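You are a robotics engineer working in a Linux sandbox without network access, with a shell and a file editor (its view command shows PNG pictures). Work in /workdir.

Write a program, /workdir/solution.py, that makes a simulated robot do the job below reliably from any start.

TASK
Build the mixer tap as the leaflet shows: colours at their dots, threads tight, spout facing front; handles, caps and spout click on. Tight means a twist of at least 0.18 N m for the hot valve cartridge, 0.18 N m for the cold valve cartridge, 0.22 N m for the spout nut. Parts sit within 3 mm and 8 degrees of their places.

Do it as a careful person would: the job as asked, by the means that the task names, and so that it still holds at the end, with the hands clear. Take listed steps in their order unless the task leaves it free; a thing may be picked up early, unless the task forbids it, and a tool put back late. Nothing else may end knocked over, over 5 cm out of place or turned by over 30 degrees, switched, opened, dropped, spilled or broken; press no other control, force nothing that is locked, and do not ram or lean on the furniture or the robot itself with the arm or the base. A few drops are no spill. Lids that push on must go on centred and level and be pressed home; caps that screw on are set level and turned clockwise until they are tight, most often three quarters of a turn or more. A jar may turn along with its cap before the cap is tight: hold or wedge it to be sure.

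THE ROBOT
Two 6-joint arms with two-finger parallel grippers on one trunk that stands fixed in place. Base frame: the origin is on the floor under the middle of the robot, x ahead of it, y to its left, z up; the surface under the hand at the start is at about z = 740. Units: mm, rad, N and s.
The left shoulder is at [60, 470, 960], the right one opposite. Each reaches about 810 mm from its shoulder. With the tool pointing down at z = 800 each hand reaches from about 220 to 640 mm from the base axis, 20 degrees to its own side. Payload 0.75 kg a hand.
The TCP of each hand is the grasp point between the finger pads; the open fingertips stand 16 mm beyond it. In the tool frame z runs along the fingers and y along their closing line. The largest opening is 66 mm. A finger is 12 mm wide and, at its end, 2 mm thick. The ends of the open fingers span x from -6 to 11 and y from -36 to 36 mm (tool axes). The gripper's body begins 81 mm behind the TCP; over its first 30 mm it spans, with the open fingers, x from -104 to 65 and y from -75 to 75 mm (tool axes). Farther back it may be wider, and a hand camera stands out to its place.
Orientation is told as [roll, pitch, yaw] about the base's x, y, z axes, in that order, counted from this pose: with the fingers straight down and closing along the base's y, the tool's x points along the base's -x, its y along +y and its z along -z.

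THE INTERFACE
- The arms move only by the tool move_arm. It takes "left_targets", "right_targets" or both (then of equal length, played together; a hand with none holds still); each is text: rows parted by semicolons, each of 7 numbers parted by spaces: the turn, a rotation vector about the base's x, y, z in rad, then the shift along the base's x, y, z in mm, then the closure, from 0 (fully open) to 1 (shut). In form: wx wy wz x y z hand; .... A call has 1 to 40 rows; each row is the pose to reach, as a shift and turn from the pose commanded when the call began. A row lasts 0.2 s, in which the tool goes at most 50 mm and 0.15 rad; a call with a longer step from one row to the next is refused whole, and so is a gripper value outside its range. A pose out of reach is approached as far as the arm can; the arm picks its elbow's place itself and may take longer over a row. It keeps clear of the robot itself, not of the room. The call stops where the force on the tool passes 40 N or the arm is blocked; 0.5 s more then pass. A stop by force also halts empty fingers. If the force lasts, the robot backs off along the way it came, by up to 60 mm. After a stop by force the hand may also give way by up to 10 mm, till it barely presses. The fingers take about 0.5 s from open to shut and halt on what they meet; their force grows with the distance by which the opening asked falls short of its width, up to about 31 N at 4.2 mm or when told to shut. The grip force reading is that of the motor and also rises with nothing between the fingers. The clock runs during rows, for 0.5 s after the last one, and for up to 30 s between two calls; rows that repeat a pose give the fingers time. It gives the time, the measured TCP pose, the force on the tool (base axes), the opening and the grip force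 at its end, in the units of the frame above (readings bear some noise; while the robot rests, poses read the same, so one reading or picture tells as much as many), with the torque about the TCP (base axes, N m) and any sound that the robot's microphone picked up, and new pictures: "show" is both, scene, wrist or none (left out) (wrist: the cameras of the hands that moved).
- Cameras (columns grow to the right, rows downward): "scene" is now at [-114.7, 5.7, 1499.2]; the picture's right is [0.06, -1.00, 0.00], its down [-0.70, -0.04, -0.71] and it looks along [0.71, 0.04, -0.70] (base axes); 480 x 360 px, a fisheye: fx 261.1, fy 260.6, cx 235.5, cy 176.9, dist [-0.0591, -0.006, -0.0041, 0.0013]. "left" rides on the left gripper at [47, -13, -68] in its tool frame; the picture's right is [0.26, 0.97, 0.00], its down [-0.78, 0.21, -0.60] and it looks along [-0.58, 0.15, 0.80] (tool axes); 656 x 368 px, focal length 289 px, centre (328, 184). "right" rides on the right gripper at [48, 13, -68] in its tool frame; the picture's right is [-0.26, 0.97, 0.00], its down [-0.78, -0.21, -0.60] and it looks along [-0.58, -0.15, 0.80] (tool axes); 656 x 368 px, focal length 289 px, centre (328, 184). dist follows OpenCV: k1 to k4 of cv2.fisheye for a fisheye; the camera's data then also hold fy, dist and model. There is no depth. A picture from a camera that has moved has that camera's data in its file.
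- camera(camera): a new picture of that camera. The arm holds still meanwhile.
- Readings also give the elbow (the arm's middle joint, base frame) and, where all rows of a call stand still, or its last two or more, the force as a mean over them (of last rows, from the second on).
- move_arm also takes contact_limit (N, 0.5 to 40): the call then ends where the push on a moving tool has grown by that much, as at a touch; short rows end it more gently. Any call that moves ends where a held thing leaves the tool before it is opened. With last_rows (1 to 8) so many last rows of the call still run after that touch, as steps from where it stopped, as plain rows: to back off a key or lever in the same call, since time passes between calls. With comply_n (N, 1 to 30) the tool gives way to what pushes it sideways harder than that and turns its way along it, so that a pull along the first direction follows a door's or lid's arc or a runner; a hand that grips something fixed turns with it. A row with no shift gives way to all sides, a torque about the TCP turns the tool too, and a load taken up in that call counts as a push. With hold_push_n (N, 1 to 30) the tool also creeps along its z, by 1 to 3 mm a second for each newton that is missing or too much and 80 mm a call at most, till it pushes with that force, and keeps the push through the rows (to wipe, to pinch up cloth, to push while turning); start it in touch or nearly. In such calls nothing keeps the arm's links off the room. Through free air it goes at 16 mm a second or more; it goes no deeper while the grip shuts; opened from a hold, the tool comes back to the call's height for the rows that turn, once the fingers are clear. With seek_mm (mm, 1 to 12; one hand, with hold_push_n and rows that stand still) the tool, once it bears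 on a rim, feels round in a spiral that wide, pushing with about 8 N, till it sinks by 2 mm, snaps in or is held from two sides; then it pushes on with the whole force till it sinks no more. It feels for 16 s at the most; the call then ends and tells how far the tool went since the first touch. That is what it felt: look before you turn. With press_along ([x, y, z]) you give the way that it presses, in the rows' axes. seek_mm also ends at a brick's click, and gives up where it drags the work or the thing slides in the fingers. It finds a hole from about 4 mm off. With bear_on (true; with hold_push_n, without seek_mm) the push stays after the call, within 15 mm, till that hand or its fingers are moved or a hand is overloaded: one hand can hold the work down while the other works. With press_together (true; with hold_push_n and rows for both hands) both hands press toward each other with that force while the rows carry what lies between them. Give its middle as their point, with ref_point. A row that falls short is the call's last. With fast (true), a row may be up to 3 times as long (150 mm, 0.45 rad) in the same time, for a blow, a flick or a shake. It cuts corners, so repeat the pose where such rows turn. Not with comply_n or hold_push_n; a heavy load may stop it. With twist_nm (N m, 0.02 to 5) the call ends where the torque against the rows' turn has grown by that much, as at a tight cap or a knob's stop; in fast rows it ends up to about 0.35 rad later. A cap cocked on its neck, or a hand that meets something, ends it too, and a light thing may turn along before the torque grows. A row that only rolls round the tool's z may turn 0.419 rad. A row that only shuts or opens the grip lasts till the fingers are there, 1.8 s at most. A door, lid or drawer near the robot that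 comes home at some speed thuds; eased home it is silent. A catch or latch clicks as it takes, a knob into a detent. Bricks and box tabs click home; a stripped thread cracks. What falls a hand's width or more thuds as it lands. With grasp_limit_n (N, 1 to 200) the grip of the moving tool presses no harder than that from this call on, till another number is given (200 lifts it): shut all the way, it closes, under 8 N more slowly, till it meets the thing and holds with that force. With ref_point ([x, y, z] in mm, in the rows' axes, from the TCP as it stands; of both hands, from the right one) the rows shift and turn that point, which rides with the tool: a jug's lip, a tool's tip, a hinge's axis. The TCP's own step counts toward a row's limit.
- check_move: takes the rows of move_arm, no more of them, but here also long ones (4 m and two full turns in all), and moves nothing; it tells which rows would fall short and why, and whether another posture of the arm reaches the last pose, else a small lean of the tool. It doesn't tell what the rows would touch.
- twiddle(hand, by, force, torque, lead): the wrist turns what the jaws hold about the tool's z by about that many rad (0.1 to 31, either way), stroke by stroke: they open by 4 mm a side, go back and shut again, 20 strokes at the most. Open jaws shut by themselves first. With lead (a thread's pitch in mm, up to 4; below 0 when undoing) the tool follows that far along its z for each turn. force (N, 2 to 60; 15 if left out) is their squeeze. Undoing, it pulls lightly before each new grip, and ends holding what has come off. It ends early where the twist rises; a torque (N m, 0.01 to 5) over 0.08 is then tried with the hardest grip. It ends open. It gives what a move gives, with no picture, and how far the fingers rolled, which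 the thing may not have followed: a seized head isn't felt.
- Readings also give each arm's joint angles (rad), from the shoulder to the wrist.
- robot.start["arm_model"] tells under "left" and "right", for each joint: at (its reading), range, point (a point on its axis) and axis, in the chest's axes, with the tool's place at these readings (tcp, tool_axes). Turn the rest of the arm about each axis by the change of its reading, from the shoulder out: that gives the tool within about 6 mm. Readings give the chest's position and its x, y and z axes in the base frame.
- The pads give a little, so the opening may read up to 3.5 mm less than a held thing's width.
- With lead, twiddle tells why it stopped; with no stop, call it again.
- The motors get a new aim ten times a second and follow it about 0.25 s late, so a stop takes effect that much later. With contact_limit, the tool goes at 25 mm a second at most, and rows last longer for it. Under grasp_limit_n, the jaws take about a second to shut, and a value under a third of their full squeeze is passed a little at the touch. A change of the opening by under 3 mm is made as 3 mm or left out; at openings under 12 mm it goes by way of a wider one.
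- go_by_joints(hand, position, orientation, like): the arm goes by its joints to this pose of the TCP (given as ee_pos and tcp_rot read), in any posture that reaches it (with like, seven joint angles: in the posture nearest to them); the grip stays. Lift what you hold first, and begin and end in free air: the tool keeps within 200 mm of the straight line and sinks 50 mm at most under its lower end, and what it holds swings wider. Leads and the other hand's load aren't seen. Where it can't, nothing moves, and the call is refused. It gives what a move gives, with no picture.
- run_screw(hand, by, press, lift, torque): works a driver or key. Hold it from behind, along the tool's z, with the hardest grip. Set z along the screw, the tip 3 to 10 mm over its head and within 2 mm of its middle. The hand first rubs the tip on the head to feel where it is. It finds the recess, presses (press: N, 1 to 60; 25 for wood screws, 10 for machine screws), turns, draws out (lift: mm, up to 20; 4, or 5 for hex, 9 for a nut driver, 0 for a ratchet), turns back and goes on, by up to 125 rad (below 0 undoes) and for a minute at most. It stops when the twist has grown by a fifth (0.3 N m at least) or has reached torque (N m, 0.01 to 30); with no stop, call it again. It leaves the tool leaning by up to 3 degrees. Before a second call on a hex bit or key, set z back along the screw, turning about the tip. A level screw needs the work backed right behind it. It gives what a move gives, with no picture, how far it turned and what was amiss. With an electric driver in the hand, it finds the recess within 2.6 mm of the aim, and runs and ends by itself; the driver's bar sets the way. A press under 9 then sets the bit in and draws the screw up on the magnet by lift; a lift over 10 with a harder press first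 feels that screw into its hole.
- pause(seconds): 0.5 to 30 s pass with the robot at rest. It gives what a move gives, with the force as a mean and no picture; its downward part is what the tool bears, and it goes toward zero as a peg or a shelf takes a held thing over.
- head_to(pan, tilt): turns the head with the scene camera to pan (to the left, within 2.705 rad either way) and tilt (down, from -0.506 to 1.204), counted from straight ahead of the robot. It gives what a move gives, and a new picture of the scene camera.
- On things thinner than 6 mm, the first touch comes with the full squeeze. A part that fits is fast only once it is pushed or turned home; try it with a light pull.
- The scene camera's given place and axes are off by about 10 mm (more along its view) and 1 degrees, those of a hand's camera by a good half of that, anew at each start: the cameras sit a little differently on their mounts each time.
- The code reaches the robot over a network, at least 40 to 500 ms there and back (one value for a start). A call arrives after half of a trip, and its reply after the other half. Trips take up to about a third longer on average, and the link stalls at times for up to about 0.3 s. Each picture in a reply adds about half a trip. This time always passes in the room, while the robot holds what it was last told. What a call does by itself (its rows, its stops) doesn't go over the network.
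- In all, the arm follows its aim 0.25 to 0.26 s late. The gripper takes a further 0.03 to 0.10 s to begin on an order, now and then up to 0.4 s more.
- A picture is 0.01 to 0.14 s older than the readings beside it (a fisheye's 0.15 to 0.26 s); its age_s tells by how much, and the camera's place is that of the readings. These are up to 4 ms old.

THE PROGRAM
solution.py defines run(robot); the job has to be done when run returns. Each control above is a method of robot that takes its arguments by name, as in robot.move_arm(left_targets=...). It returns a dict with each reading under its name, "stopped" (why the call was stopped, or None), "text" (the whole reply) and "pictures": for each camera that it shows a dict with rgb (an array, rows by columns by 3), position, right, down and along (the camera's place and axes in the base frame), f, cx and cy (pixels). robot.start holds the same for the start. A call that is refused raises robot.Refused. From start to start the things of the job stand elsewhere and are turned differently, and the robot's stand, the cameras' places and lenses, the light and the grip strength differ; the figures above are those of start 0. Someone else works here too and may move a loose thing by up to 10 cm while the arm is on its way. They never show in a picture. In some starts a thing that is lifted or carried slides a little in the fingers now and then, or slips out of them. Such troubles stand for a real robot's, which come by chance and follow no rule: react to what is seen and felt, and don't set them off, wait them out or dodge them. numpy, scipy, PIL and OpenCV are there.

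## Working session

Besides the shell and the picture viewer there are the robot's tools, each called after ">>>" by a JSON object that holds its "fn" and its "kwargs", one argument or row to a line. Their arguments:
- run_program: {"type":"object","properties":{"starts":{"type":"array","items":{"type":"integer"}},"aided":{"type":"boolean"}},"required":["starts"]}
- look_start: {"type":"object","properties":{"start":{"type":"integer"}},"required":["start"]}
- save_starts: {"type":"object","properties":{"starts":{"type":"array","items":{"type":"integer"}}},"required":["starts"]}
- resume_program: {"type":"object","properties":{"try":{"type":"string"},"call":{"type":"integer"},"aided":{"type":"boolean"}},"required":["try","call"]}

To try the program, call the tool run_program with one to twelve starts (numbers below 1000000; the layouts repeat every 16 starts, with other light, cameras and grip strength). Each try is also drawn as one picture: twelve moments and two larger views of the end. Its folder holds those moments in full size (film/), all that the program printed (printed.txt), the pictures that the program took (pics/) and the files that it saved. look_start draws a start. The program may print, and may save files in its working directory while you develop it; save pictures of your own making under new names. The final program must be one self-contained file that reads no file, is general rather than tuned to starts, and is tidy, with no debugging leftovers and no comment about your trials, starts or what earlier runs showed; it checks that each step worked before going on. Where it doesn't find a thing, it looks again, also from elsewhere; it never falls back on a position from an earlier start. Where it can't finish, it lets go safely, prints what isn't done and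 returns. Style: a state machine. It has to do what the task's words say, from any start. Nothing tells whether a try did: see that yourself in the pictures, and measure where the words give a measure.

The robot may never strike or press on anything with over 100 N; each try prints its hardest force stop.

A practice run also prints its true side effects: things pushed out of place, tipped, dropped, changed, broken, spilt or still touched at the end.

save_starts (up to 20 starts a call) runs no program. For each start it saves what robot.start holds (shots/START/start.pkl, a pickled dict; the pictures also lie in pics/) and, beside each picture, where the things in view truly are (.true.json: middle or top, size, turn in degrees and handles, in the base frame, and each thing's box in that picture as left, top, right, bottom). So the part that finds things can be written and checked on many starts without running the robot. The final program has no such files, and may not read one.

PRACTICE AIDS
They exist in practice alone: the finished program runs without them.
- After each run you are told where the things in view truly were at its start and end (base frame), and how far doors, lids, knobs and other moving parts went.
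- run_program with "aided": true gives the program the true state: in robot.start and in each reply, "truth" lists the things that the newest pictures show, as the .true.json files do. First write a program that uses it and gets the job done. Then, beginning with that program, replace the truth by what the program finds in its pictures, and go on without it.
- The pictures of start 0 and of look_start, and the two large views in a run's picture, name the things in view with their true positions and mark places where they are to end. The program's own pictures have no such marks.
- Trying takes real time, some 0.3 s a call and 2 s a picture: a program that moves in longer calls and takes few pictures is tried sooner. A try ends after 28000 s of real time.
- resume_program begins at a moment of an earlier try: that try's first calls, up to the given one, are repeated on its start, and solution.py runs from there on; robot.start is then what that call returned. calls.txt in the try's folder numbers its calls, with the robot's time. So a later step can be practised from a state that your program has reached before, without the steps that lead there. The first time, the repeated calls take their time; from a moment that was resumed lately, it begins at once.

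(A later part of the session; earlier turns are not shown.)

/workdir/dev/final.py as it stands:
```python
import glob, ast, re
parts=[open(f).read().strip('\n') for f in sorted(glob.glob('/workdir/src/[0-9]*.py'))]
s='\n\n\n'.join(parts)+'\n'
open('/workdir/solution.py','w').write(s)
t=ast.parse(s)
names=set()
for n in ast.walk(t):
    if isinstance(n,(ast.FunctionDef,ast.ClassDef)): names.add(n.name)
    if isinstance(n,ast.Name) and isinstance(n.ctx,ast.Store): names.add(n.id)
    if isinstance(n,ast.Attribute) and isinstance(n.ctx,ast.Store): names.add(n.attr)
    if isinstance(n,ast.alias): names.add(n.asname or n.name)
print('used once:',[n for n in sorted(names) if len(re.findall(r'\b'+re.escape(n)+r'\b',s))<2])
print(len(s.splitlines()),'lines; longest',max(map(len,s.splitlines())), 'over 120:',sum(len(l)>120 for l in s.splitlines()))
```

```bash
cd /workdir; python3 dev/final.py; cat src/10_geometry.py src/20_vision.py
```

```text
used once: ['begin', 'carry', 'choose', 'fetch', 'finish', 'inspect', 'lay_down', 'nudge', 'recover', 'survey']
1841 lines; longest 128 over 120: 21
"""Builds the mixer tap with two arms, guided by the hand cameras.

Lengths are in mm, angles in rad, and poses are 4 x 4 matrices in the base frame.
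"""
import copy
from collections import namedtuple
from enum import Enum
from itertools import product

import cv2
import numpy as np
from scipy.spatial.transform import Rotation

# ---------------------------------------------------------------- geometry

DEG = np.pi / 180
TABLE = 740.0
UP = np.array([0.0, 0.0, 1.0])
FINGERS_DOWN = np.diag([-1.0, 1.0, -1.0])
inv = np.linalg.inv
norm = np.linalg.norm


def ry(a):
    c, s = np.cos(a), np.sin(a)
    return np.array([[c, 0, s], [0, 1, 0], [-s, 0, c]])


def rz(a):
    c, s = np.cos(a), np.sin(a)
    return np.array([[c, -s, 0], [s, c, 0], [0, 0, 1]])


def turn_of(rotation):
    return Rotation.from_matrix(rotation[:3, :3]).as_rotvec()


def turn_by(vector):
    return cv2.Rodrigues(np.array(vector, float))[0]


def wrap(angle, period=2 * np.pi):
    return (angle + period / 2) % period - period / 2


def bearing(vector):
    return np.arctan2(vector[1], vector[0])


def pose(position=(0, 0, 0), rotation=np.eye(3)):
    result = np.eye(4)
    result[:3, :3], result[:3, 3] = rotation, position
    return result


def apply(frame, points):
    return np.asarray(points) @ frame[:3, :3].T + frame[:3, 3]


def upright(place):
    return place[2, 2] > .9


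def level(place):
    return abs(place[2, 2]) > .9


def raised(frame, height):
    return pose(UP * height) @ frame


def displacement(twist, pivot):
    """The motion that turns by twist[:3] about the pivot and shifts it by twist[3:]."""
    rotation = turn_by(twist[:3])
    return pose(pivot + twist[3:] - rotation @ pivot, rotation)


def twist_of(motion, pivot):
    return np.r_[turn_of(motion), apply(motion, pivot) - pivot]


def spread(degrees, millimetres):
    """The covariance of a twist with these standard deviations."""
    return np.diag(np.r_[np.ones(3) * degrees * DEG, np.ones(3) * millimetres] ** 2)


def attitude(heading, lean):
    """The tool's axes when the camera faces the heading and the fingers lean that way."""
    return rz(heading) @ ry(-lean) @ FINGERS_DOWN


# ---------------------------------------------------------------- kinematics

UPPER_ARM, FOREARM, HAND, ELBOW_OFFSET = 305.84, 300.04, 199.73, 0.19597
LONGEST = 600.0
JOINT_LOW = np.array([-2.9, -1.7, 0.1, -2.9, 0.2, -3.0])
JOINT_HIGH = np.array([2.9, 1.22, 3.0, 2.9, 2.15, 3.0])
JOINT_MARGIN = np.array([.06, .02, .06, .06, .06, .06])


def shoulder(sign):
    return np.array([60.0, 470.0 * sign, 960.0])


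def forward(q, sign):
    waist, upper, fore = rz(-sign * q[0]), q[1] + ELBOW_OFFSET, q[1] + q[2]
    wrist = waist @ [UPPER_ARM * np.sin(upper) + FOREARM * np.sin(fore), 0,
                     UPPER_ARM * np.cos(upper) + FOREARM * np.cos(fore)]
    axes = waist @ ry(fore) @ rz(-sign * q[3]) @ ry(q[4]) @ rz(-sign * q[5])
    return pose(shoulder(sign) + wrist + HAND * axes[:, 2], axes)


def forearm(q, sign):
    """Points along the underside of the forearm, in the tool's frame."""
    towards_elbow = (rz(sign * q[5]) @ ry(-q[4]) @ rz(sign * q[3])) @ -UP
    return np.outer(np.arange(30, FOREARM, 20), towards_elbow) - HAND * UP - 45 * forward(q, sign)[2, :3]


def inverse(tool, sign):
    """The joint angles for a tool pose; beyond its reach the arm is stretched towards it."""
    wrist = tool[:3, 3] - HAND * tool[:3, 2] - shoulder(sign)
    length = np.clip(norm(wrist), 50, LONGEST)
    azimuth, slope = bearing(wrist), np.arctan2(norm(wrist[:2]), wrist[2])
    upper = slope - np.arccos((UPPER_ARM ** 2 + length ** 2 - FOREARM ** 2) / (2 * UPPER_ARM * length))
    fore = slope + np.arccos((FOREARM ** 2 + length ** 2 - UPPER_ARM ** 2) / (2 * FOREARM * length))
    rest = (rz(azimuth) @ ry(fore)).T @ tool[:3, :3]
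    return np.array([-sign * azimuth, upper - ELBOW_OFFSET, fore - upper + ELBOW_OFFSET,
                     -sign * bearing(rest[:, 2]), np.arccos(np.clip(rest[2, 2], -1, 1)),
                     -sign * np.arctan2(rest[2, 1], -rest[2, 0])])


def slopes(function, at, pivot, step=1e-4):
    """The twist about the pivot that each argument of a pose-valued function gives."""
    back = inv(function(at))
    return np.array([twist_of(function(at + d) @ back, pivot) for d in step * np.eye(len(at))]).T / step


# ---------------------------------------------------------------- fitting outlines to pictures

TABLE_RGB = np.array([110.0, 128.0, 105.0])

# For each kind of surface, a mix of red, green and blue in which it outshines its surroundings.
LOOKS = {
    'dark': (-.33, -.34, -.33), 'light': (.4, 0, .4), 'white': (.1, .3, .4), 'grey': (-.1, -.3, -.4),
    'steel': (1.1, -1.4, .9), 'deck': (1.0, -1.1, .8), 'brass': (.6, .1, -.75), 'wood': (1.0, -.6, -.4),
    'red': (.8, -.6, -.1), 'blue': (-.5, -.3, .9), 'not red': (-.8, .6, .1), 'not blue': (.5, .3, -.9),
    'hole': (-.5, 0, -.5), 'chrome': (1.1, -1.4, .9), 'dot': (.4, 0, .4),
}
EITHER_WAY = ('chrome', 'dot')
UNLIKE_BRASS = ('dark', 'light', 'white')
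TINT = np.array([.8, -1.4, .6])

# A convex piece of a model. Later pieces hide earlier ones, and one of no weight only hides.
# The edges of a piece that is in doubt may run from light to dark either way.
Shape = namedtuple('Shape', 'points look weight doubt', defaults=(1.0, False))
Outline = namedtuple('Outline', 'points pixels normals looks weights doubts')
Match = namedtuple('Match', 'twist information share count')


class View:
    """A pinhole camera's picture, with its colours balanced."""

    def __init__(self, rgb, focal, centre):
        self.rgb, self.focal, self.centre = np.float32(rgb), focal, np.array(centre)
        self.height, self.width = self.rgb.shape[:2]
        self.hidden = np.zeros((self.height, self.width), bool)
        self.smooth = cv2.GaussianBlur(self.rgb, (0, 0), .7)

    def project(self, points):
        return points[..., :2] / np.maximum(points[..., 2:], 1.0) * self.focal + self.centre

    def shows(self, point):
        column, row = self.project(point).astype(int)
        return 0 < column < self.width and 0 < row < self.height and not self.hidden[row, column]

    def ray(self, pixel):
        direction = np.r_[(pixel - self.centre) / self.focal, 1.0]
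        return direction / norm(direction)

    def on_level(self, pixels, camera, z):
        """Where the rays through these pixels meet a level plane."""
        eye = inv(camera)
        rays = np.insert((pixels - self.centre) / self.focal, 2, 1, axis=-1) @ eye[:3, :3].T
        return eye[:3, 3] + rays * (z - eye[2, 3]) / np.minimum(rays[..., 2:], -1e-3)

    def hull(self, points):
        """The indices and pixels of the corners of a convex piece's silhouette."""
        ahead = np.flatnonzero(points[:, 2] > 8)
        if len(ahead) < 3:
            return [], []
        pixels = self.project(points[ahead])
        corners = cv2.convexHull(pixels.astype(np.float32), returnPoints=False).ravel()
        return ahead[corners], pixels[corners]

    def cover(self, shapes, frame, margin=0):
        mask = np.zeros((self.height, self.width), np.uint8)
        for shape in shapes:
            corners, pixels = self.hull(apply(frame, shape.points))
            if len(corners) > 2:
                paint(mask, pixels, 1)
        return morph(mask, cv2.MORPH_DILATE, 2 * margin + 1)


def camera_of(picture):
    """Takes the base frame to the axes of the camera that took the picture."""
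    axes = Rotation.from_matrix(np.c_[picture['right'], picture['down'], picture['along']]).as_matrix()
    return inv(pose(picture['position'], axes))


def plan_view(picture, scale=3.0):
    """The head camera's fisheye picture redrawn as by a camera that looks straight down, and that camera."""
    grid = np.dstack([*np.mgrid[930:150:-scale, 700:-700:-scale]])
    seen = apply(camera_of(picture), np.dstack([grid, np.full(grid.shape[:2], TABLE)]))
    off_axis = norm(seen[..., :2], axis=-1, keepdims=True) + 1e-9
    angle = np.arctan2(off_axis, seen[..., 2:])
    angle *= np.polyval([*picture['dist'][::-1], 1], angle ** 2)
    pixels = seen[..., :2] / off_axis * angle * [picture['f'], picture['fy']] + [picture['cx'], picture['cy']] - .5
    rgb, (x, y, z) = sample(picture['rgb'], pixels), picture['position']
    middle = (np.abs(grid - [500, 0]) < [200, 400]).all(2)
    view = View(rgb * table_gain(rgb[middle]), (z - TABLE) / scale, (grid[0, 0] - [x, y])[::-1] / scale)
    return view, inv(pose([x, y, z], np.array([[0, -1, 0], [-1, 0, 0], [0, 0, -1]])))


def hues(rgb):
    """Masks of the colours that things have, in a picture whose table has its usual colour."""
    red, green, blue = cv2.GaussianBlur(rgb, (0, 0), 1.0).transpose(2, 0, 1) + 4
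    light = (red + green + blue) / TABLE_RGB.sum()
    masks = {'red': (red > 1.65 * green) & (blue > .6 * green), 'blue': (blue > 1.25 * green) & (blue > 1.5 * red)}
    masks['wood'] = (red > 1.12 * green) & (blue < .8 * green) & ~masks['red']
    masks['pale'] = (red + blue > 1.84 * green) & (light > .55) & ~(masks['red'] | masks['blue'] | masks['wood'])
    masks['dark'] = (light < .42) & ~(masks['red'] | masks['blue'])
    masks['green'] = (green > 1.08 * red) & (green > 1.1 * blue) & (light > .5)
    return masks


def blobs(mask, least):
    """The connected patches of a mask with at least so many pixels, the largest first."""
    _, labels, stats, _ = cv2.connectedComponentsWithStats(mask.astype(np.uint8))
    areas = stats[:, cv2.CC_STAT_AREA]
    return [labels == label for label in np.argsort(-areas) if label and areas[label] >= least]


def pixels_of(mask):
    return np.argwhere(mask)[:, ::-1]


def morph(mask, operation, size):
    disc = cv2.getStructuringElement(cv2.MORPH_ELLIPSE, (size, size))
    return cv2.morphologyEx(mask.astype(np.uint8), operation, disc) > 0


def paint(image, pixels, value):
    cv2.fillConvexPoly(image, np.round(pixels * 8).astype(np.int32), value, cv2.LINE_8, 3)


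def sample(image, pixels):
    rows = pixels.reshape(len(pixels), -1, 2).astype(np.float32)
    values = cv2.remap(image, rows, None, cv2.INTER_LINEAR, borderMode=cv2.BORDER_REPLICATE)
    return values.reshape(pixels.shape[:-1] + image.shape[2:])


def table_gain(pixels):
    """The gains that give the table its usual colour, from pixels that mostly show it."""
    return TABLE_RGB / np.median(pixels.reshape(-1, 3), 0).clip(10)


def outline(view, shapes, frame, hidden):
    """Points along the visible edges of the shapes; frame takes them to the camera's axes."""
    labels = np.full((view.height, view.width), 255, np.uint8)
    found = []
    for label, shape in enumerate(shapes):
        seen = apply(frame, shape.points)
        corners, pixels = view.hull(seen)
        if len(corners) < 3:
            continue
        paint(labels, pixels, label)
        if not shape.weight:
            continue
        sides = np.roll(pixels, -1, 0) - pixels
        lengths = norm(sides, axis=1) + 1e-9
        ends = np.r_[0, np.cumsum(lengths)]
        gap = min(4.0, ends[-1] / 12)
        stations = np.arange(gap / 2, ends[-1], gap)
        side = np.searchsorted(ends, stations, 'right') - 1
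        part = (stations - ends[side]) / lengths[side]
        spots = pixels[side] + sides[side] * part[:, None]
        inside = ((spots > 4) & (spots < [view.width - 5, view.height - 5])).all(1)
        side, part = side[inside], part[inside, None]
        first, second = corners[side], np.roll(corners, -1)[side]
        part = part * seen[first, 2:] / (part * seen[first, 2:] + (1 - part) * seen[second, 2:])
        found.append((np.full(len(side), label), shape.points[first] * (1 - part) + shape.points[second] * part,
                      spots[inside], sides[side, ::-1] * [1, -1] / lengths[side, None]))
    if not found:
        return None
    label, points, pixels, normals = (np.concatenate(column) for column in zip(*found))

    def beside(image, distance):
        column, row = np.round(pixels + distance * normals).astype(int).T
        return image[row, column]

    looks = np.array([shape.look for shape in shapes] + [''] * (256 - len(shapes)))
    inner, outer = beside(labels, -1.5), beside(labels, 2)
    keep = (inner <= label) | (inner == 255) | (looks[inner] == looks[label])
    keep &= ((outer < label) | (outer == 255)) & (looks[outer] != looks[label]) & ~beside(hidden, 0)
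    if not keep.any():
        return None
    weights, doubts = np.array([(shape.weight, shape.doubt) for shape in shapes])[label[keep]].T
    return Outline(points[keep], pixels[keep], normals[keep], looks[label[keep]], weights, doubts > 0)


def find_edges(view, edge, reach):
    """How far along its normal each outline point finds an edge, and how sharp that is."""
    offsets = np.arange(-reach - 1.5, reach + 1.6, .5)
    across = np.array([-1.0, 0, 1])[:, None] * (edge.normals[:, ::-1] * [-1, 1])[:, None, None]
    pixels = edge.pixels[:, None, None] + offsets[:, None, None] * edge.normals[:, None, None] + across
    profiles = sample(view.smooth, pixels).mean(2)
    change, offsets = (profiles[:, :-4] - profiles[:, 4:]) / 2, offsets[2:-2]
    fall = np.einsum('nok,nk->no', change, np.array([LOOKS[look] for look in edge.looks]))
    either = edge.doubts | np.isin(edge.looks, EITHER_WAY)
    fall[either] = np.hypot(change[either].mean(2), change[either] @ TINT)
    red, _, blue = sample(view.smooth, pixels[:, 2:-2, 1] - 2.5 * edge.normals[:, None]).transpose(2, 0, 1)
    fall[np.isin(edge.looks, UNLIKE_BRASS)[:, None] & (blue < .6 * red - 10)] = 0
    peaks = np.zeros_like(fall)
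    peaks[:, 1:-1] = fall[:, 1:-1] * ((fall[:, 1:-1] >= fall[:, :-2]) & (fall[:, 1:-1] > fall[:, 2:]))
    appeal = np.minimum(peaks, 12 + peaks / 4) * np.exp(-.5 * (offsets / (reach + .5)) ** 2)
    rows, best = np.arange(len(fall)), appeal.argmax(1).clip(1, len(offsets) - 2)
    before, top, after = fall[rows, best - 1], fall[rows, best], fall[rows, best + 1]
    fine = ((before - after) / np.minimum(before - 2 * top + after, -1e-6)).clip(-2, 2)
    return offsets[best] + fine / 4, peaks[rows, best]


def fit(view, shapes, frame, pivot, covariance, reaches=(6, 4, 3, 2, 2), twist=np.zeros(6)):
    """The twist about the pivot that lays the shapes' edges on those in the picture."""
    prior = inv(covariance)
    for reach in reaches:
        edge = outline(view, shapes, frame @ displacement(twist, pivot), view.hidden)
        if edge is None:
            return Match(twist, prior, 0.0, 0)
        offsets, sharpness = find_edges(view, edge, reach)
        targets = edge.pixels + offsets[:, None] * edge.normals
        trust = edge.weights * np.clip((sharpness - 2) / 5, 0, 1)
        for slack in .4, .32, .25:
            points = apply(displacement(twist, pivot), edge.points)
            seen = apply(frame, points)
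            misses = ((targets - view.project(seen)) * edge.normals).sum(1)
            outward = -(edge.normals * seen[:, :2]).sum(1) / seen[:, 2]
            pull = (np.c_[edge.normals, outward] * view.focal / seen[:, 2:]) @ frame[:3, :3]
            jacobian = np.c_[np.cross(points - pivot - twist[3:], pull), pull]
            weighted = jacobian.T * trust / (1 + (misses / (slack * reach)) ** 2) ** 2 / .8 ** 2
            information = weighted @ jacobian + prior
            step = np.linalg.solve(information, weighted @ misses - prior @ twist)
            twist = np.r_[turn_of(turn_by(step[:3]) @ turn_by(twist[:3])), twist[3:] + step[3:]]
    good = (np.abs(misses) < 1.2) & (sharpness > 3)
    return Match(twist, information, np.average(good, weights=edge.weights), edge.weights[good].sum())


def uncertainty(match, frame, pivot, size):
    """The covariance of a thing's match. One picture tells little of its distance, or of a small thing's tilt."""
    ray = pivot - inv(frame)[:3, 3]
    ray = np.r_[0, 0, 0, ray / norm(ray)]
    return inv(match.information) + np.outer(ray, ray) + spread(min(1.5, 50 / size), .1)


def guesses(view, shapes, frame, pivot, reach, turns):
    """Twists that slide, turn and scale the outline onto the picture's edges, the best first."""
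    edge = outline(view, shapes, frame, np.zeros_like(view.hidden))
    if edge is None:
        return []
    edge = Outline(*(column[::1 + len(column) // 220] for column in edge))
    middle = apply(frame, pivot)
    steps = np.arange(-(reach // 2) * 2, reach + 1, 2)
    fields = {}
    for look in set(edge.looks):
        channel = cv2.GaussianBlur(view.rgb @ np.float32(LOOKS[look]), (0, 0), 1.6)
        field = np.dstack([cv2.Sobel(channel, -1, 1, 0), cv2.Sobel(channel, -1, 0, 1)]) / -8
        field[view.hidden] = field[[0, -1]] = field[:, [0, -1]] = 0
        fields[look] = field / (norm(field, axis=2, keepdims=True) + 3)
    trials = []
    for turn in turns:
        spin = rz(turn)[:2, :2]
        normals = edge.normals @ spin.T
        for scale in .95, 1.0, 1.05:
            pixels = view.project(middle) + scale * (edge.pixels - view.project(middle)) @ spin.T
            columns = (np.round(pixels[:, :1]).astype(int) + steps).clip(0, view.width - 1)
            rows = (np.round(pixels[:, 1:]).astype(int) + steps).clip(0, view.height - 1)
            score = 0
            for look, field in fields.items():
                chosen = edge.looks == look
                near = field[rows[chosen, :, None], columns[chosen, None, :]]
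                agreement = np.maximum(np.einsum('nrck,nk->nrc', near, normals[chosen]), 0)
                score = score + np.tensordot(edge.weights[chosen], agreement ** 3, 1)
            row, column = np.unravel_index(score.argmax(), score.shape)
            trials.append((score.max(), turn, scale, steps[column], steps[row]))
    twists, taken = [], []
    for _, turn, scale, *slide in sorted(trials, reverse=True):
        if all(norm(np.subtract(slide, other)) > 5 for other in taken):
            taken.append(slide)
            shift = view.ray(view.project(middle) + slide) * norm(middle) / scale - middle
            twists.append(np.r_[middle / norm(middle) * turn @ frame[:3, :3], shift @ frame[:3, :3]])
    return twists


def locate(view, shapes, frame, pivot, covariance, reach=0, turns=(0,), spins=(), enough=.85):
    """Like fit, but unless enough of the outline matches, it also searches that many pixels around and tries some spins."""
    def merit(match):
        return match.count * match.share * np.exp(-match.twist @ np.linalg.solve(covariance, match.twist) / 60)

    matches = [fit(view, shapes, frame, pivot, covariance)]
    if reach and (matches[0].share < enough or matches[0].count < 25):
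        matches += [fit(view, shapes, frame, pivot, covariance, twist=guess)
                    for guess in guesses(view, shapes, frame, pivot, reach, turns)[:2]]
        matches += [fit(view, shapes, frame, pivot, covariance, (14, 10, 8, 6, 4, 3, 2, 2), spin)
                    for spin in [np.zeros(6), *spins]]
    best = max(matches, key=merit)
    if best.share > enough:
        return best
    return max([best, *(fit(view, shapes, frame, pivot, covariance, twist=best.twist + spin) for spin in spins)], key=merit)
```

```bash
cd /workdir; cat src/30_models.py src/50_bench.py
```

```text
# ---------------------------------------------------------------- the things and the gripper

# A box with upright rounded edges, for keeping clear of: a cylinder if its half sizes are nil.
Solid = namedtuple('Solid', 'radius low high half_x half_y x y', defaults=(0, 0, 0, 0))

# A part is held at this height on its axis, that far above the fingers' lowest corner, and keeps a share of its width.
Grip = namedtuple('Grip', 'height depth width force squash', defaults=(200, 1.0))

ROUND = 36

PORT, PLATE_TOP, DECK_TOP, FLANGE_TOP, BOSS_TOP = 76.0, 18.4, 41.2, 46.7, 57.5
DOT_X = -41.9
SPOUT_IN_STAND = pose([1.0, 0, 13.0], ry(-2 * DEG))


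def circle(radius, z, x=0.0, y=0.0, count=40):
    angles = np.arange(count) * 2 * np.pi / count
    return np.c_[x + radius * np.cos(angles), y + radius * np.sin(angles), np.full(count, z)]


def lathe(look, *profile, x=0.0, y=0.0, weight=1.0, count=40):
    return Shape(np.vstack([circle(radius, z, x, y, count) for radius, z in profile]), look, weight)


def prism(look, corners, *heights, weight=1.0):
    corners = np.array(corners, float)
    parts = np.arange(10)[:, None, None] / 10
    rim = (corners * (1 - parts) + np.roll(corners, -1, 0) * parts).reshape(-1, 2)
    return Shape(np.vstack([np.c_[rim, np.full(len(rim), z)] for z in heights]), look, weight)


def rectangle(x0, x1, y0, y1):
    return [(x0, y0), (x1, y0), (x1, y1), (x0, y1)]


def moved(shapes, frame):
    return [shape._replace(points=apply(frame, shape.points)) for shape in shapes]


def shell(solid):
    """A solid as a shape that only hides."""
    rim = circle(solid.radius + 1e-3, 0, count=16)[:, :2] @ rz(np.pi / 16)[:2, :2]
    rim += np.sign(rim) * [solid.half_x, solid.half_y] + [solid.x, solid.y]
    return Shape(np.vstack([np.c_[rim, np.full(16, z)] for z in (solid.low, solid.high)]), 'dark', 0)


class Kind:
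    """A kind of thing. Its symmetry counts the turns about its axis that leave it as it was.

    Its tilts are the angles in degrees from the upright at which its axis can rest on the table, the usual one first.
    """

    def __init__(self, hue, shapes, solids, symmetry=1, grip=None, tilts=(0, 90, 180)):
        self.hue, self.shapes, self.solids = hue, shapes, solids
        self.symmetry, self.grip, self.tilts = symmetry, grip, tilts
        self.shells = [shell(solid) for solid in solids]
        self.corners = np.vstack([shape.points for shape in self.shells])
        self.middle = UP * (grip.height if grip else 20)
        self.opening = grip.width + 10 if grip else None
        self.extent = norm(self.corners - self.middle, axis=1).max()


def body():
    angles = np.arange(-4, 5) * np.pi / 8
    end = np.c_[28.16 * np.sin(angles), 76.36 + 28.16 * np.cos(angles)]
    deck = np.vstack([end, -end])
    shapes = [prism('dark', rectangle(-54.5, 49.2, -134.2, 134.2), 0, PLATE_TOP),
              *(lathe('light', (4.4, 20.7), x=x, y=y) for x in (DOT_X, 37.0) for y in (-121.8, 121.8)),
              *(lathe('dot', (8.2, 19.4), x=DOT_X, y=y) for y in (PORT, -PORT)),
              prism('dark', deck, PLATE_TOP, DECK_TOP, weight=0), prism('deck', deck, DECK_TOP)]
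    solids = [Solid(0, 0, PLATE_TOP + 2, 52, 134.2, -2.6), Solid(28.2, 0, DECK_TOP, 0, PORT)]
    for y, radius, top, collar in (PORT, 14.45, FLANGE_TOP, 11), (-PORT, 14.45, FLANGE_TOP, 11), (0, 16.76, BOSS_TOP, 11.7):
        shapes += [lathe('brass', (radius, DECK_TOP), (radius, top - .7), (radius - .7, top), y=y),
                   lathe('brass', (collar, top), (collar, top + 2.1), (collar - .6, top + 2.7), y=y)]
        solids.append(Solid(radius, 0, top, y=y))
    return Kind(None, shapes, solids)


def holder(length, foot, height, *holes):
    shapes = [prism('wood', rectangle(-20.3, 20.3, -foot, foot), 0, 1.8),
              prism('wood', rectangle(-20.3, 20.3, -length, length), 1.8, height),
              *(lathe('hole', (9.64, height), y=y) for y in holes)]
    return Kind(None, shapes, [Solid(0, 0, 4, 20.3, foot), Solid(0, 0, height, 20.3, length)])


def cartridge(colour):
    shapes = [lathe('brass', (6.8, 0), (8.68, 1.8), (8.68, 15.75)), lathe(colour, (13.17, 15.75), (13.17, 29.3)),
              lathe(colour, (8.83, 29.3), (8.83, 35.7), (6.5, 37.8)), lathe('brass', (3.86, 37.8), (3.86, 60.5), (3.1, 61.3))]
    solids = [Solid(13.25, 15.7, 29.3), Solid(8.8, 0, 37.8), Solid(3.9, 37.8, 61.3)]
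    return Kind(colour, shapes, solids, ROUND, Grip(23, 4, 26.5), (90, 0))


def handle(colour):
    spoke = [lathe('chrome', (4, 13), (4, 21.8), weight=.3, count=16),
             lathe('chrome', (5.6, 21.8), (5.6, 25.7), (3.2, 28), weight=.3, count=16)]
    shapes = [lathe(colour, (12.3, 0), (12.45, 21.8), (10.5, 23.9)), lathe('hole', (4.1, 0)),
              lathe('not ' + colour, (4.9, 27.3), (3.7, 28.7))]
    for quarter in range(4):
        shapes += moved(spoke, pose(16.4 * UP, rz(quarter * np.pi / 2) @ ry(np.pi / 2)))
    solids = [Solid(12.5, 0, 24.6), Solid(5, 24.6, 29), Solid(5, 12, 22, 23, 0), Solid(5, 12, 22, 0, 23)]
    return Kind(colour, shapes, solids, 4, Grip(19.5, 4.5, 25), (0, 57, 157))


def cap(colour):
    shapes = [lathe(colour, (9.36, 0), (9.36, 8.8), (7.9, 10.8)), lathe('white', (6.3, 11.2)), lathe('hole', (5, 0))]
    return Kind(colour, shapes, [Solid(9.4, 0, 11.2)], ROUND, Grip(5, 3, 18.8))


def spout():
    bend, neck, angles = 40.5, 112.5, np.linspace(0, np.pi, 17)
    rings = [circle(10.15, 30, count=24), *(circle(10.15, 0, bend, count=24) @ ry(a) + [-bend, 0, neck] for a in angles),
             circle(10.15, 106, -2 * bend, count=24)]
    shapes = [lathe('chrome', (13.2, 27), (13.2, 28.4), (11, 30), weight=2),
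              *(Shape(np.vstack(pair), 'chrome', .5) for pair in zip(rings, rings[1:]))]
    solids = [Solid(10, 0, neck), Solid(13.5, 25, 30)]
    solids += [Solid(10, z - 8, z + 9, x=x) for x, _, z in (ring.mean(0) for ring in rings[3::2])]
    return Kind('pale', shapes, solids, 1, Grip(95, 7, 20.2), (91.3,))


KINDS = {
    'body': body(), 'block': holder(63.5, 76, 26.5, -35, 35), 'stand': holder(26.8, 43.3, 38.6), 'spout': spout(),
    'uncharted': Kind(None, [], [Solid(0, 0, 185, 300, 600)]),
    'trunk': Kind(None, [], [Solid(0, 0, 849, 191, 560), Solid(110, 0, 1000, x=60, y=470), Solid(110, 0, 1000, x=60, y=-470)]),
    'leaflet': Kind(None, [], [Solid(0, 0, 290, 10, 220, 10)]),
    'seal': Kind('dark', [lathe('dark', (14.25, 0), (14.75, .5), (14.75, 6.2), (14.25, 6.7))],
                 [Solid(14.8, 0, 6.5)], ROUND, Grip(3.8, 2.5, 29.6, 10, .535), (0, 90)),
    'gland ring': Kind('pale', [lathe('light', (16.85, 0), (16.85, 5.65), weight=.5), lathe('white', (16.8, 5.65)),
                                lathe('grey', (12.4, 5.65))],
                       [Solid(16.8, 0, 5.7)], ROUND, Grip(3.6, 2.3, 33.5, 10), (0, 90)),
    'nut': Kind('pale', [lathe('chrome', (21.95, 0), (21.95, 19), (20.5, 20.4), weight=.5), lathe('steel', (20.5, 20.4)),
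                         lathe('chrome', (11.25, 20.4), weight=.5), lathe('hole', (9.7, 18.8)), lathe('grey', (18, 0))],
                [Solid(22, 0, 20.4)], ROUND, Grip(13, 5, 44, 24)),
    'shroud': Kind('pale', [lathe('chrome', (21.9, 0), (21.9, 2.7), (18.4, 13.1), weight=.4),
                            lathe('chrome', (18.4, 13.1), (18.4, 35), (17.35, 37.4), weight=.6),
                            lathe('steel', (17.35, 37.4), (4.8, 38.9)), lathe('hole', (4.8, 38.9), weight=2),
                            lathe('hole', (17.3, 0))],
                   [Solid(22, 0, 12), Solid(18.5, 12, 38.5)], ROUND, Grip(26, 6, 36.8, 25), (0, 96, 180)),
    **{f'{colour} {make.__name__}': make(colour) for colour in ('red', 'blue') for make in (cartridge, handle, cap)},
}


def finger_points(lengths):
    """The corners of a finger's three-cornered sections, that far back from its tip."""
    tip = np.array([[-1.5, 0, 16], [8.4, 0, 16], [8.4, 1.6, 16]])
    taper = np.array([[-.349, .0925, -1], [.2025, .0925, -1], [.2025, .435, -1]])
    return tip + np.multiply.outer(lengths, taper)


def finger_shapes(width, length=40):
    points = np.vstack([*finger_points(np.linspace(0, length, 16)), [-1.5, 1.6, 16]]) + [0, width / 2, 0]
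    return [Shape(points * [1, side, 1], 'dark') for side in (1, -1)]


def finger_roots(width):
    return [prism('dark', rectangle(-18, 22, side * (width / 2 - 1), side * (width / 2 + 25)), -24, -20)
            for side in (1, -1)]


def crate(*spans):
    """Points on the faces of a box."""
    grid = np.stack(np.meshgrid(*(np.linspace(a, b, 2 + abs(b - a) // 17) for a, b in spans)), -1).reshape(-1, 3)
    return grid[((grid == grid.min(0)) | (grid == grid.max(0))).any(1)]


def finger_bulk():
    """Points on the four-sided wedge that a finger needs room for."""
    lengths = np.r_[0:24:4, 24:98:9]
    sections = finger_points(lengths)
    corners = sections[:, 0] + sections[:, 2] - sections[:, 1] + np.outer(lengths.clip(0, 16), [-.07, .07, 0])
    sections = np.concatenate([sections, corners[:, None]], 1)
    return np.vstack([*sections, *(sections + np.roll(sections, 1, 1)) / 2])


FINGER = finger_bulk()
HOUSING = np.vstack([crate((-32, 32), (-75, 75), (-111, -81)), crate((36, 66), (-32, 32), (-105, -55)),
                     crate((-104, -36), (-22, 22), (-150, -95)),
                     *(circle(42, z, count=12) for z in range(-130, -231, -20))])


def fingers(opening):
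    finger = FINGER + [0, opening / 2, 0]
    return np.vstack([finger, finger * [1, -1, 1]])


def pad_point(axes, depth):
    """The middle of the finger pad where it is that far above its lowest corner, in the tool's frame."""
    rim = finger_points([0, 20])[[0, 0, 1, 1, 0], [0, 1, 1, 0, 0]] * [1, 0, 1]
    height = rim @ axes[2]
    height -= height[:2].min() + depth
    cuts = np.flatnonzero(np.diff(height > 0))
    return np.mean([rim[k] + (rim[k + 1] - rim[k]) * height[k] / (height[k] - height[k + 1]) for k in cuts], 0)


class Thing:
    """Something on the table, and where it is believed to be."""

    def __init__(self, name, place):
        self.name, self.kind, self.place = name, KINDS[name], place
        self.fitted = self.handy = False

    @property
    def middle(self):
        return apply(self.place, self.kind.middle)

    @property
    def on_table(self):
        return self.middle[2] < TABLE + 35

    def shapes(self, camera, doubt=False):
        """Its shapes where it is. Of a part, the farthest come first, and last the flat ones that face the camera."""
        shapes, lens = self.kind.shapes, inv(camera @ self.place)[:3, 3]
        if self.kind.grip:
            flat = [(shape, shape.points[0, 2]) for shape in shapes if not np.ptp(shape.points[:, 2])]
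            shapes = sorted((shape for shape in shapes if np.ptp(shape.points[:, 2])),
                            key=lambda shape: -norm(shape.points.mean(0) - lens))
            shapes += [shape for shape, z in flat if (lens[2] > z) == (z > 0)]
            doubt = doubt or self.kind.hue == 'pale' and not level(self.place)
        return [shape._replace(doubt=doubt) for shape in moved(shapes, self.place)]

    def shells(self):
        return moved(self.kind.shells, self.place)

    def distance(self, points):
        """How far each point lies outside the thing."""
        radius, low, high, half_x, half_y, x, y = np.array(self.kind.solids, float).T[:, :, None]
        local = ((points - self.place[:3, 3]) @ self.place[:3, :3]).T
        along, across = np.abs(local[0] - x) - half_x, np.abs(local[1] - y) - half_y
        aside = np.hypot(along.clip(0), across.clip(0)) + np.maximum(along, across).clip(max=0) - radius
        above = np.maximum(low - local[2], local[2] - high)
        return (np.hypot(aside.clip(0), above.clip(0)) + np.maximum(aside, above).clip(max=0)).min(0)
# ---------------------------------------------------------------- what is on the table

INVENTORY = {name: 2 if name in ('seal', 'shroud') else 1 for name, kind in KINDS.items() if kind.hue}
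RINGS = ('seal', 'gland ring')
LEAFLET_LEAN = 22 * DEG


def resting_poses(kind, spot, tilts):
    """The ways in which a part may rest at a spot of the table, with its axis at some angles from the upright."""
    places, points = [], np.vstack([shape.points for shape in kind.shapes])
    centre = (points.min(0) + points.max(0)) / 2
    for tilt in tilts:
        yaws = range(0, 360, 24) if tilt % 180 else (0, 22, 45, 67) if kind.symmetry == 4 else (0,)
        for yaw, roll in product(yaws, {ROUND: [0], 4: [45], 1: [90, -90]}[kind.symmetry]):
            axes = rz(yaw * DEG) @ ry(tilt * DEG) @ rz(roll * DEG)
            places.append(pose(spot - (axes @ centre) * [1, 1, 0] - (points @ axes[2]).min() * UP, axes))
    return places


def leeway(thing, shift):
    """How far a thing on the table may be from where it is believed to be."""
    if not level(thing.place):
        tip = np.r_[np.cross(UP, thing.place[:3, 2]) * 4 * DEG, 0, 0, 0]
        return spread([.01, .01, 10], [shift, shift, .5]) + np.outer(tip, tip)
    if thing.name == 'spout':
        return spread([1, 1, 5], [shift, shift, .7])
    return spread([.01, .01, {ROUND: .01, 4: 12, 1: 3}[thing.kind.symmetry]], [shift, shift, .2])


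def slides(thing):
    """The twists by which a ring slides a millimetre off its collar, tipping as it goes."""
    ways = circle(1, 0, count=8 * (thing.name in RINGS))
    return np.c_[np.cross(UP, ways) * 3 * DEG, ways]


def spins(thing):
    """Turns about its own axis from which to search for a thing that looks different when turned."""
    angles = {4: (-33, -22, -11, 11, 22, 33)}.get(thing.kind.symmetry, ())
    return [np.r_[thing.place[:3, 2] * angle * DEG, 0, 0, 0] for angle in angles]


class Bench:
    """The table and what is known to be on it."""

    def __init__(self, view, camera):
        """Finds the table and what is fixed on it in the head camera's plan view."""
        masks = hues(view.rgb)
        green = blobs(morph(masks['green'], cv2.MORPH_OPEN, 7), 5000)
        if not green:
            raise Setback('the table was not seen')
        self.edge = cv2.convexHull(np.float32(view.on_level(pixels_of(green[0]), camera, TABLE)[:, :2]))[:, 0]
        self.things, self.dropped = [], set()
        covered = morph(self.table(view, camera) & ~masks['green'], cv2.MORPH_CLOSE, 3)
        for blob in blobs(morph(covered, cv2.MORPH_OPEN, 23), 1700):
            if masks['pale'][blob].mean() > .4:
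                self.add_leaflet(view.on_level(pixels_of(blob), camera, TABLE))
            elif masks['dark'][blob].mean() > .3:
                self.add_fixture(view, camera, blob, {'body': 275})
        for blob in blobs(morph(masks['wood'] & self.bare(view, camera), cv2.MORPH_OPEN, 7), 150):
            self.add_fixture(view, camera, blob, {'block': 150, 'stand': 75})
        for name in 'body', 'stand', 'leaflet':
            if len(self.named(name)) != 1:
                raise Setback(f'the {name} was not seen')
        self.body = self.named('body')[0]
        self.things.append(Thing('spout', self.named('stand')[0].place @ SPOUT_IN_STAND))
        dots = apply(camera @ self.body.place, [[DOT_X, y, PLATE_TOP] for y in (PORT, -PORT)])
        redness = sample(view.smooth, view.project(dots)) @ [1, 0, -1]
        self.hot = PORT * np.sign(redness[0] - redness[1])

    def add_leaflet(self, points):
        y = np.unique(points[:, 1])
        x = np.array([points[points[:, 1] == column, 0].min() for column in y])
        foot = x < np.percentile(x, 30) + 25
        for slack in 20, 10, 10:
            slope, offset = np.polyfit(y[foot], x[foot], 1)
            foot = np.abs(x - slope * y - offset) < slack
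        middle = (y[foot].min() + y[foot].max()) / 2
        axes = rz(-np.arctan(slope)) @ ry(LEAFLET_LEAN)
        self.things.append(Thing('leaflet', pose([slope * middle + offset, middle, TABLE], axes)))

    def add_fixture(self, view, camera, blob, lengths):
        """Adds the one of some oblong things, with these lengths, that a patch shows."""
        points = view.on_level(pixels_of(blob), camera, TABLE + 14)[:, :2]
        name = min(lengths, key=lambda name: abs(lengths[name] - np.ptp(points[:, 1])))
        thing = Thing(name, pose([*(points.min(0) + points.max(0)) / 2, TABLE]))
        match = locate(view, thing.shapes(camera), camera, thing.middle, spread([.001, .001, 2], [12, 12, .001]), 6)
        if match.share > .3 and abs(lengths[name] - np.ptp(points[:, 1])) < 50:
            thing.place = displacement(match.twist * [0, 0, 1, 1, 1, 0], thing.middle) @ thing.place
            self.things.append(thing)

    def inside(self, point):
        """How far a point lies within the table's edge."""
        return cv2.pointPolygonTest(self.edge, (float(point[0]), float(point[1])), True)

    def named(self, name):
        return [thing for thing in self.things if thing.name == name]

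    def loose(self):
        return [thing for thing in self.things if thing.kind.grip and not thing.fitted]

    def missing(self):
        return [name for name, count in INVENTORY.items() if len(self.named(name)) < count]

    def free_spots(self, but=None):
        """Spots of the table that are well clear of everything, those that both arms reach best first."""
        grid = np.dstack([*np.mgrid[240:640:20, -400:401:20], np.full((20, 41), TABLE)]).reshape(-1, 3)
        room = np.min([thing.distance(grid + 5 * UP) for thing in self.things if thing is not but], 0)
        room = np.minimum(room, [self.inside(spot) + 10 for spot in grid])
        reach = np.max([norm(grid - shoulder(sign), axis=1) for sign in (1, -1)], 0)
        spots = []
        for spot in grid[np.argsort(reach + 5 * (75 - room).clip(0) + 1000 * (room < 45))]:
            if len(spots) < 4 and all(norm(spot - other) > 70 for other in spots):
                spots.append(spot)
        return spots

    def cover(self, view, camera, but=None, margin=3):
        """The pixels that known things take up."""
        shells = [shape for thing in self.things if thing is not but for shape in thing.shells()]
        return view.cover(shells, camera, margin)

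    def table(self, view, camera):
        return morph(view.cover([prism('dark', self.edge, TABLE)], camera), cv2.MORPH_ERODE, 9)

    def bare(self, view, camera, margin=3):
        """The pixels in which nothing known hides the table."""
        return self.table(view, camera) & ~view.hidden & ~self.cover(view, camera, margin=margin)

    def oddities(self, view, camera):
        """The pixels of the plan view that differ from the bare table around them."""
        green = np.float32(hues(view.rgb)['green'] & self.table(view, camera))[..., None] + np.full(3, 1e-4, np.float32)
        ratio = view.smooth * cv2.GaussianBlur(green, (0, 0), 9) / cv2.GaussianBlur(view.rgb * green + 1e-6, (0, 0), 9)
        return (ratio.max(2) > 1.13) | (ratio.min(2) < .75)

    def clues(self, view, camera):
        """The spots where the plan view shows something unknown."""
        patches = blobs(morph(self.oddities(view, camera) & self.bare(view, camera), cv2.MORPH_CLOSE, 5), 14)
        spots = [view.on_level(pixels_of(patch).mean(0), camera, TABLE + 8) for patch in patches if patch.sum() < 1400]
        return [spot for spot in spots if self.inside(spot) > 20 and spot[0] < 800 and abs(spot[1]) < 620]

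    def forget(self, spots, radius):
        """Forgets the parts on the table that lie near some spots."""
        for thing in self.loose():
            if thing.on_table and any(norm(thing.middle - spot) < radius for spot in spots):
                self.things.remove(thing)

    def review(self, view, camera):
        """Forgets the parts that the plan view shows to be gone, or near something that may have knocked them."""
        odd = self.oddities(view, camera)
        self.forget([thing.middle for thing in self.loose() if odd[view.cover(thing.shells(), camera, 1)].mean() < .12], 1)
        self.forget(self.clues(view, camera), 45)

    def discover(self, view, camera):
        """Adds the missing parts that a hand camera's picture shows on the table."""
        free = self.bare(view, camera, 5)
        if free.sum() < 3000:
            return
        masks = hues(view.rgb * table_gain(view.rgb[free]))
        for hue in 'red', 'blue', 'pale', 'dark':
            for blob in blobs(morph(masks[hue] & free, cv2.MORPH_CLOSE, 5), 40)[:8]:
                names = [name for name in INVENTORY if KINDS[name].hue == hue and (name != 'spout' or name in self.dropped)]
                if free[blob].mean() < .5 or not set(names) & set(self.missing()):
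                    continue
                thing = self.identify(view, camera, blob & free, names)
                if thing and thing.name in self.missing():
                    self.things.append(thing)
                    free &= ~view.cover(thing.shells(), camera, 5)

    def identify(self, view, camera, blob, names):
        """The part whose outline best fits a patch of colour, if any does."""
        pixels, best, found = pixels_of(blob), .55, None
        unseen = np.pad(view.hidden[1:-1, 1:-1], 1, constant_values=True)
        for name in names:
            fallen = name in self.dropped and name in self.missing()
            height = 13 if KINDS[name].tilts[0] else .7 * max(solid.high for solid in KINDS[name].solids)
            spot = view.on_level((pixels.min(0) + pixels.max(0)) / 2, camera, TABLE + height) - height * UP
            if norm(apply(camera, spot)) > 360:
                continue
            for place in resting_poses(KINDS[name], spot, KINDS[name].tilts[:None if fallen else 1]):
                thing = Thing(name, place)
                match = locate(view, thing.shapes(camera), camera, thing.middle, leeway(thing, 6), 14)
                thing.place = displacement(match.twist, thing.middle) @ place
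                area = view.cover(thing.shells(), camera, 2)
                whole = unseen[area].sum() <= .15 * area.sum() * (name == 'spout')
                apart = all(other.distance(thing.middle[None]) > thing.kind.grip.width / 2 - 4 for other in self.things)
                score = match.share * area[blob].mean() ** .5 * whole * apart * (1.3 if name == 'spout' else 1)
                if score > best:
                    best, found = score, thing
        return found
```

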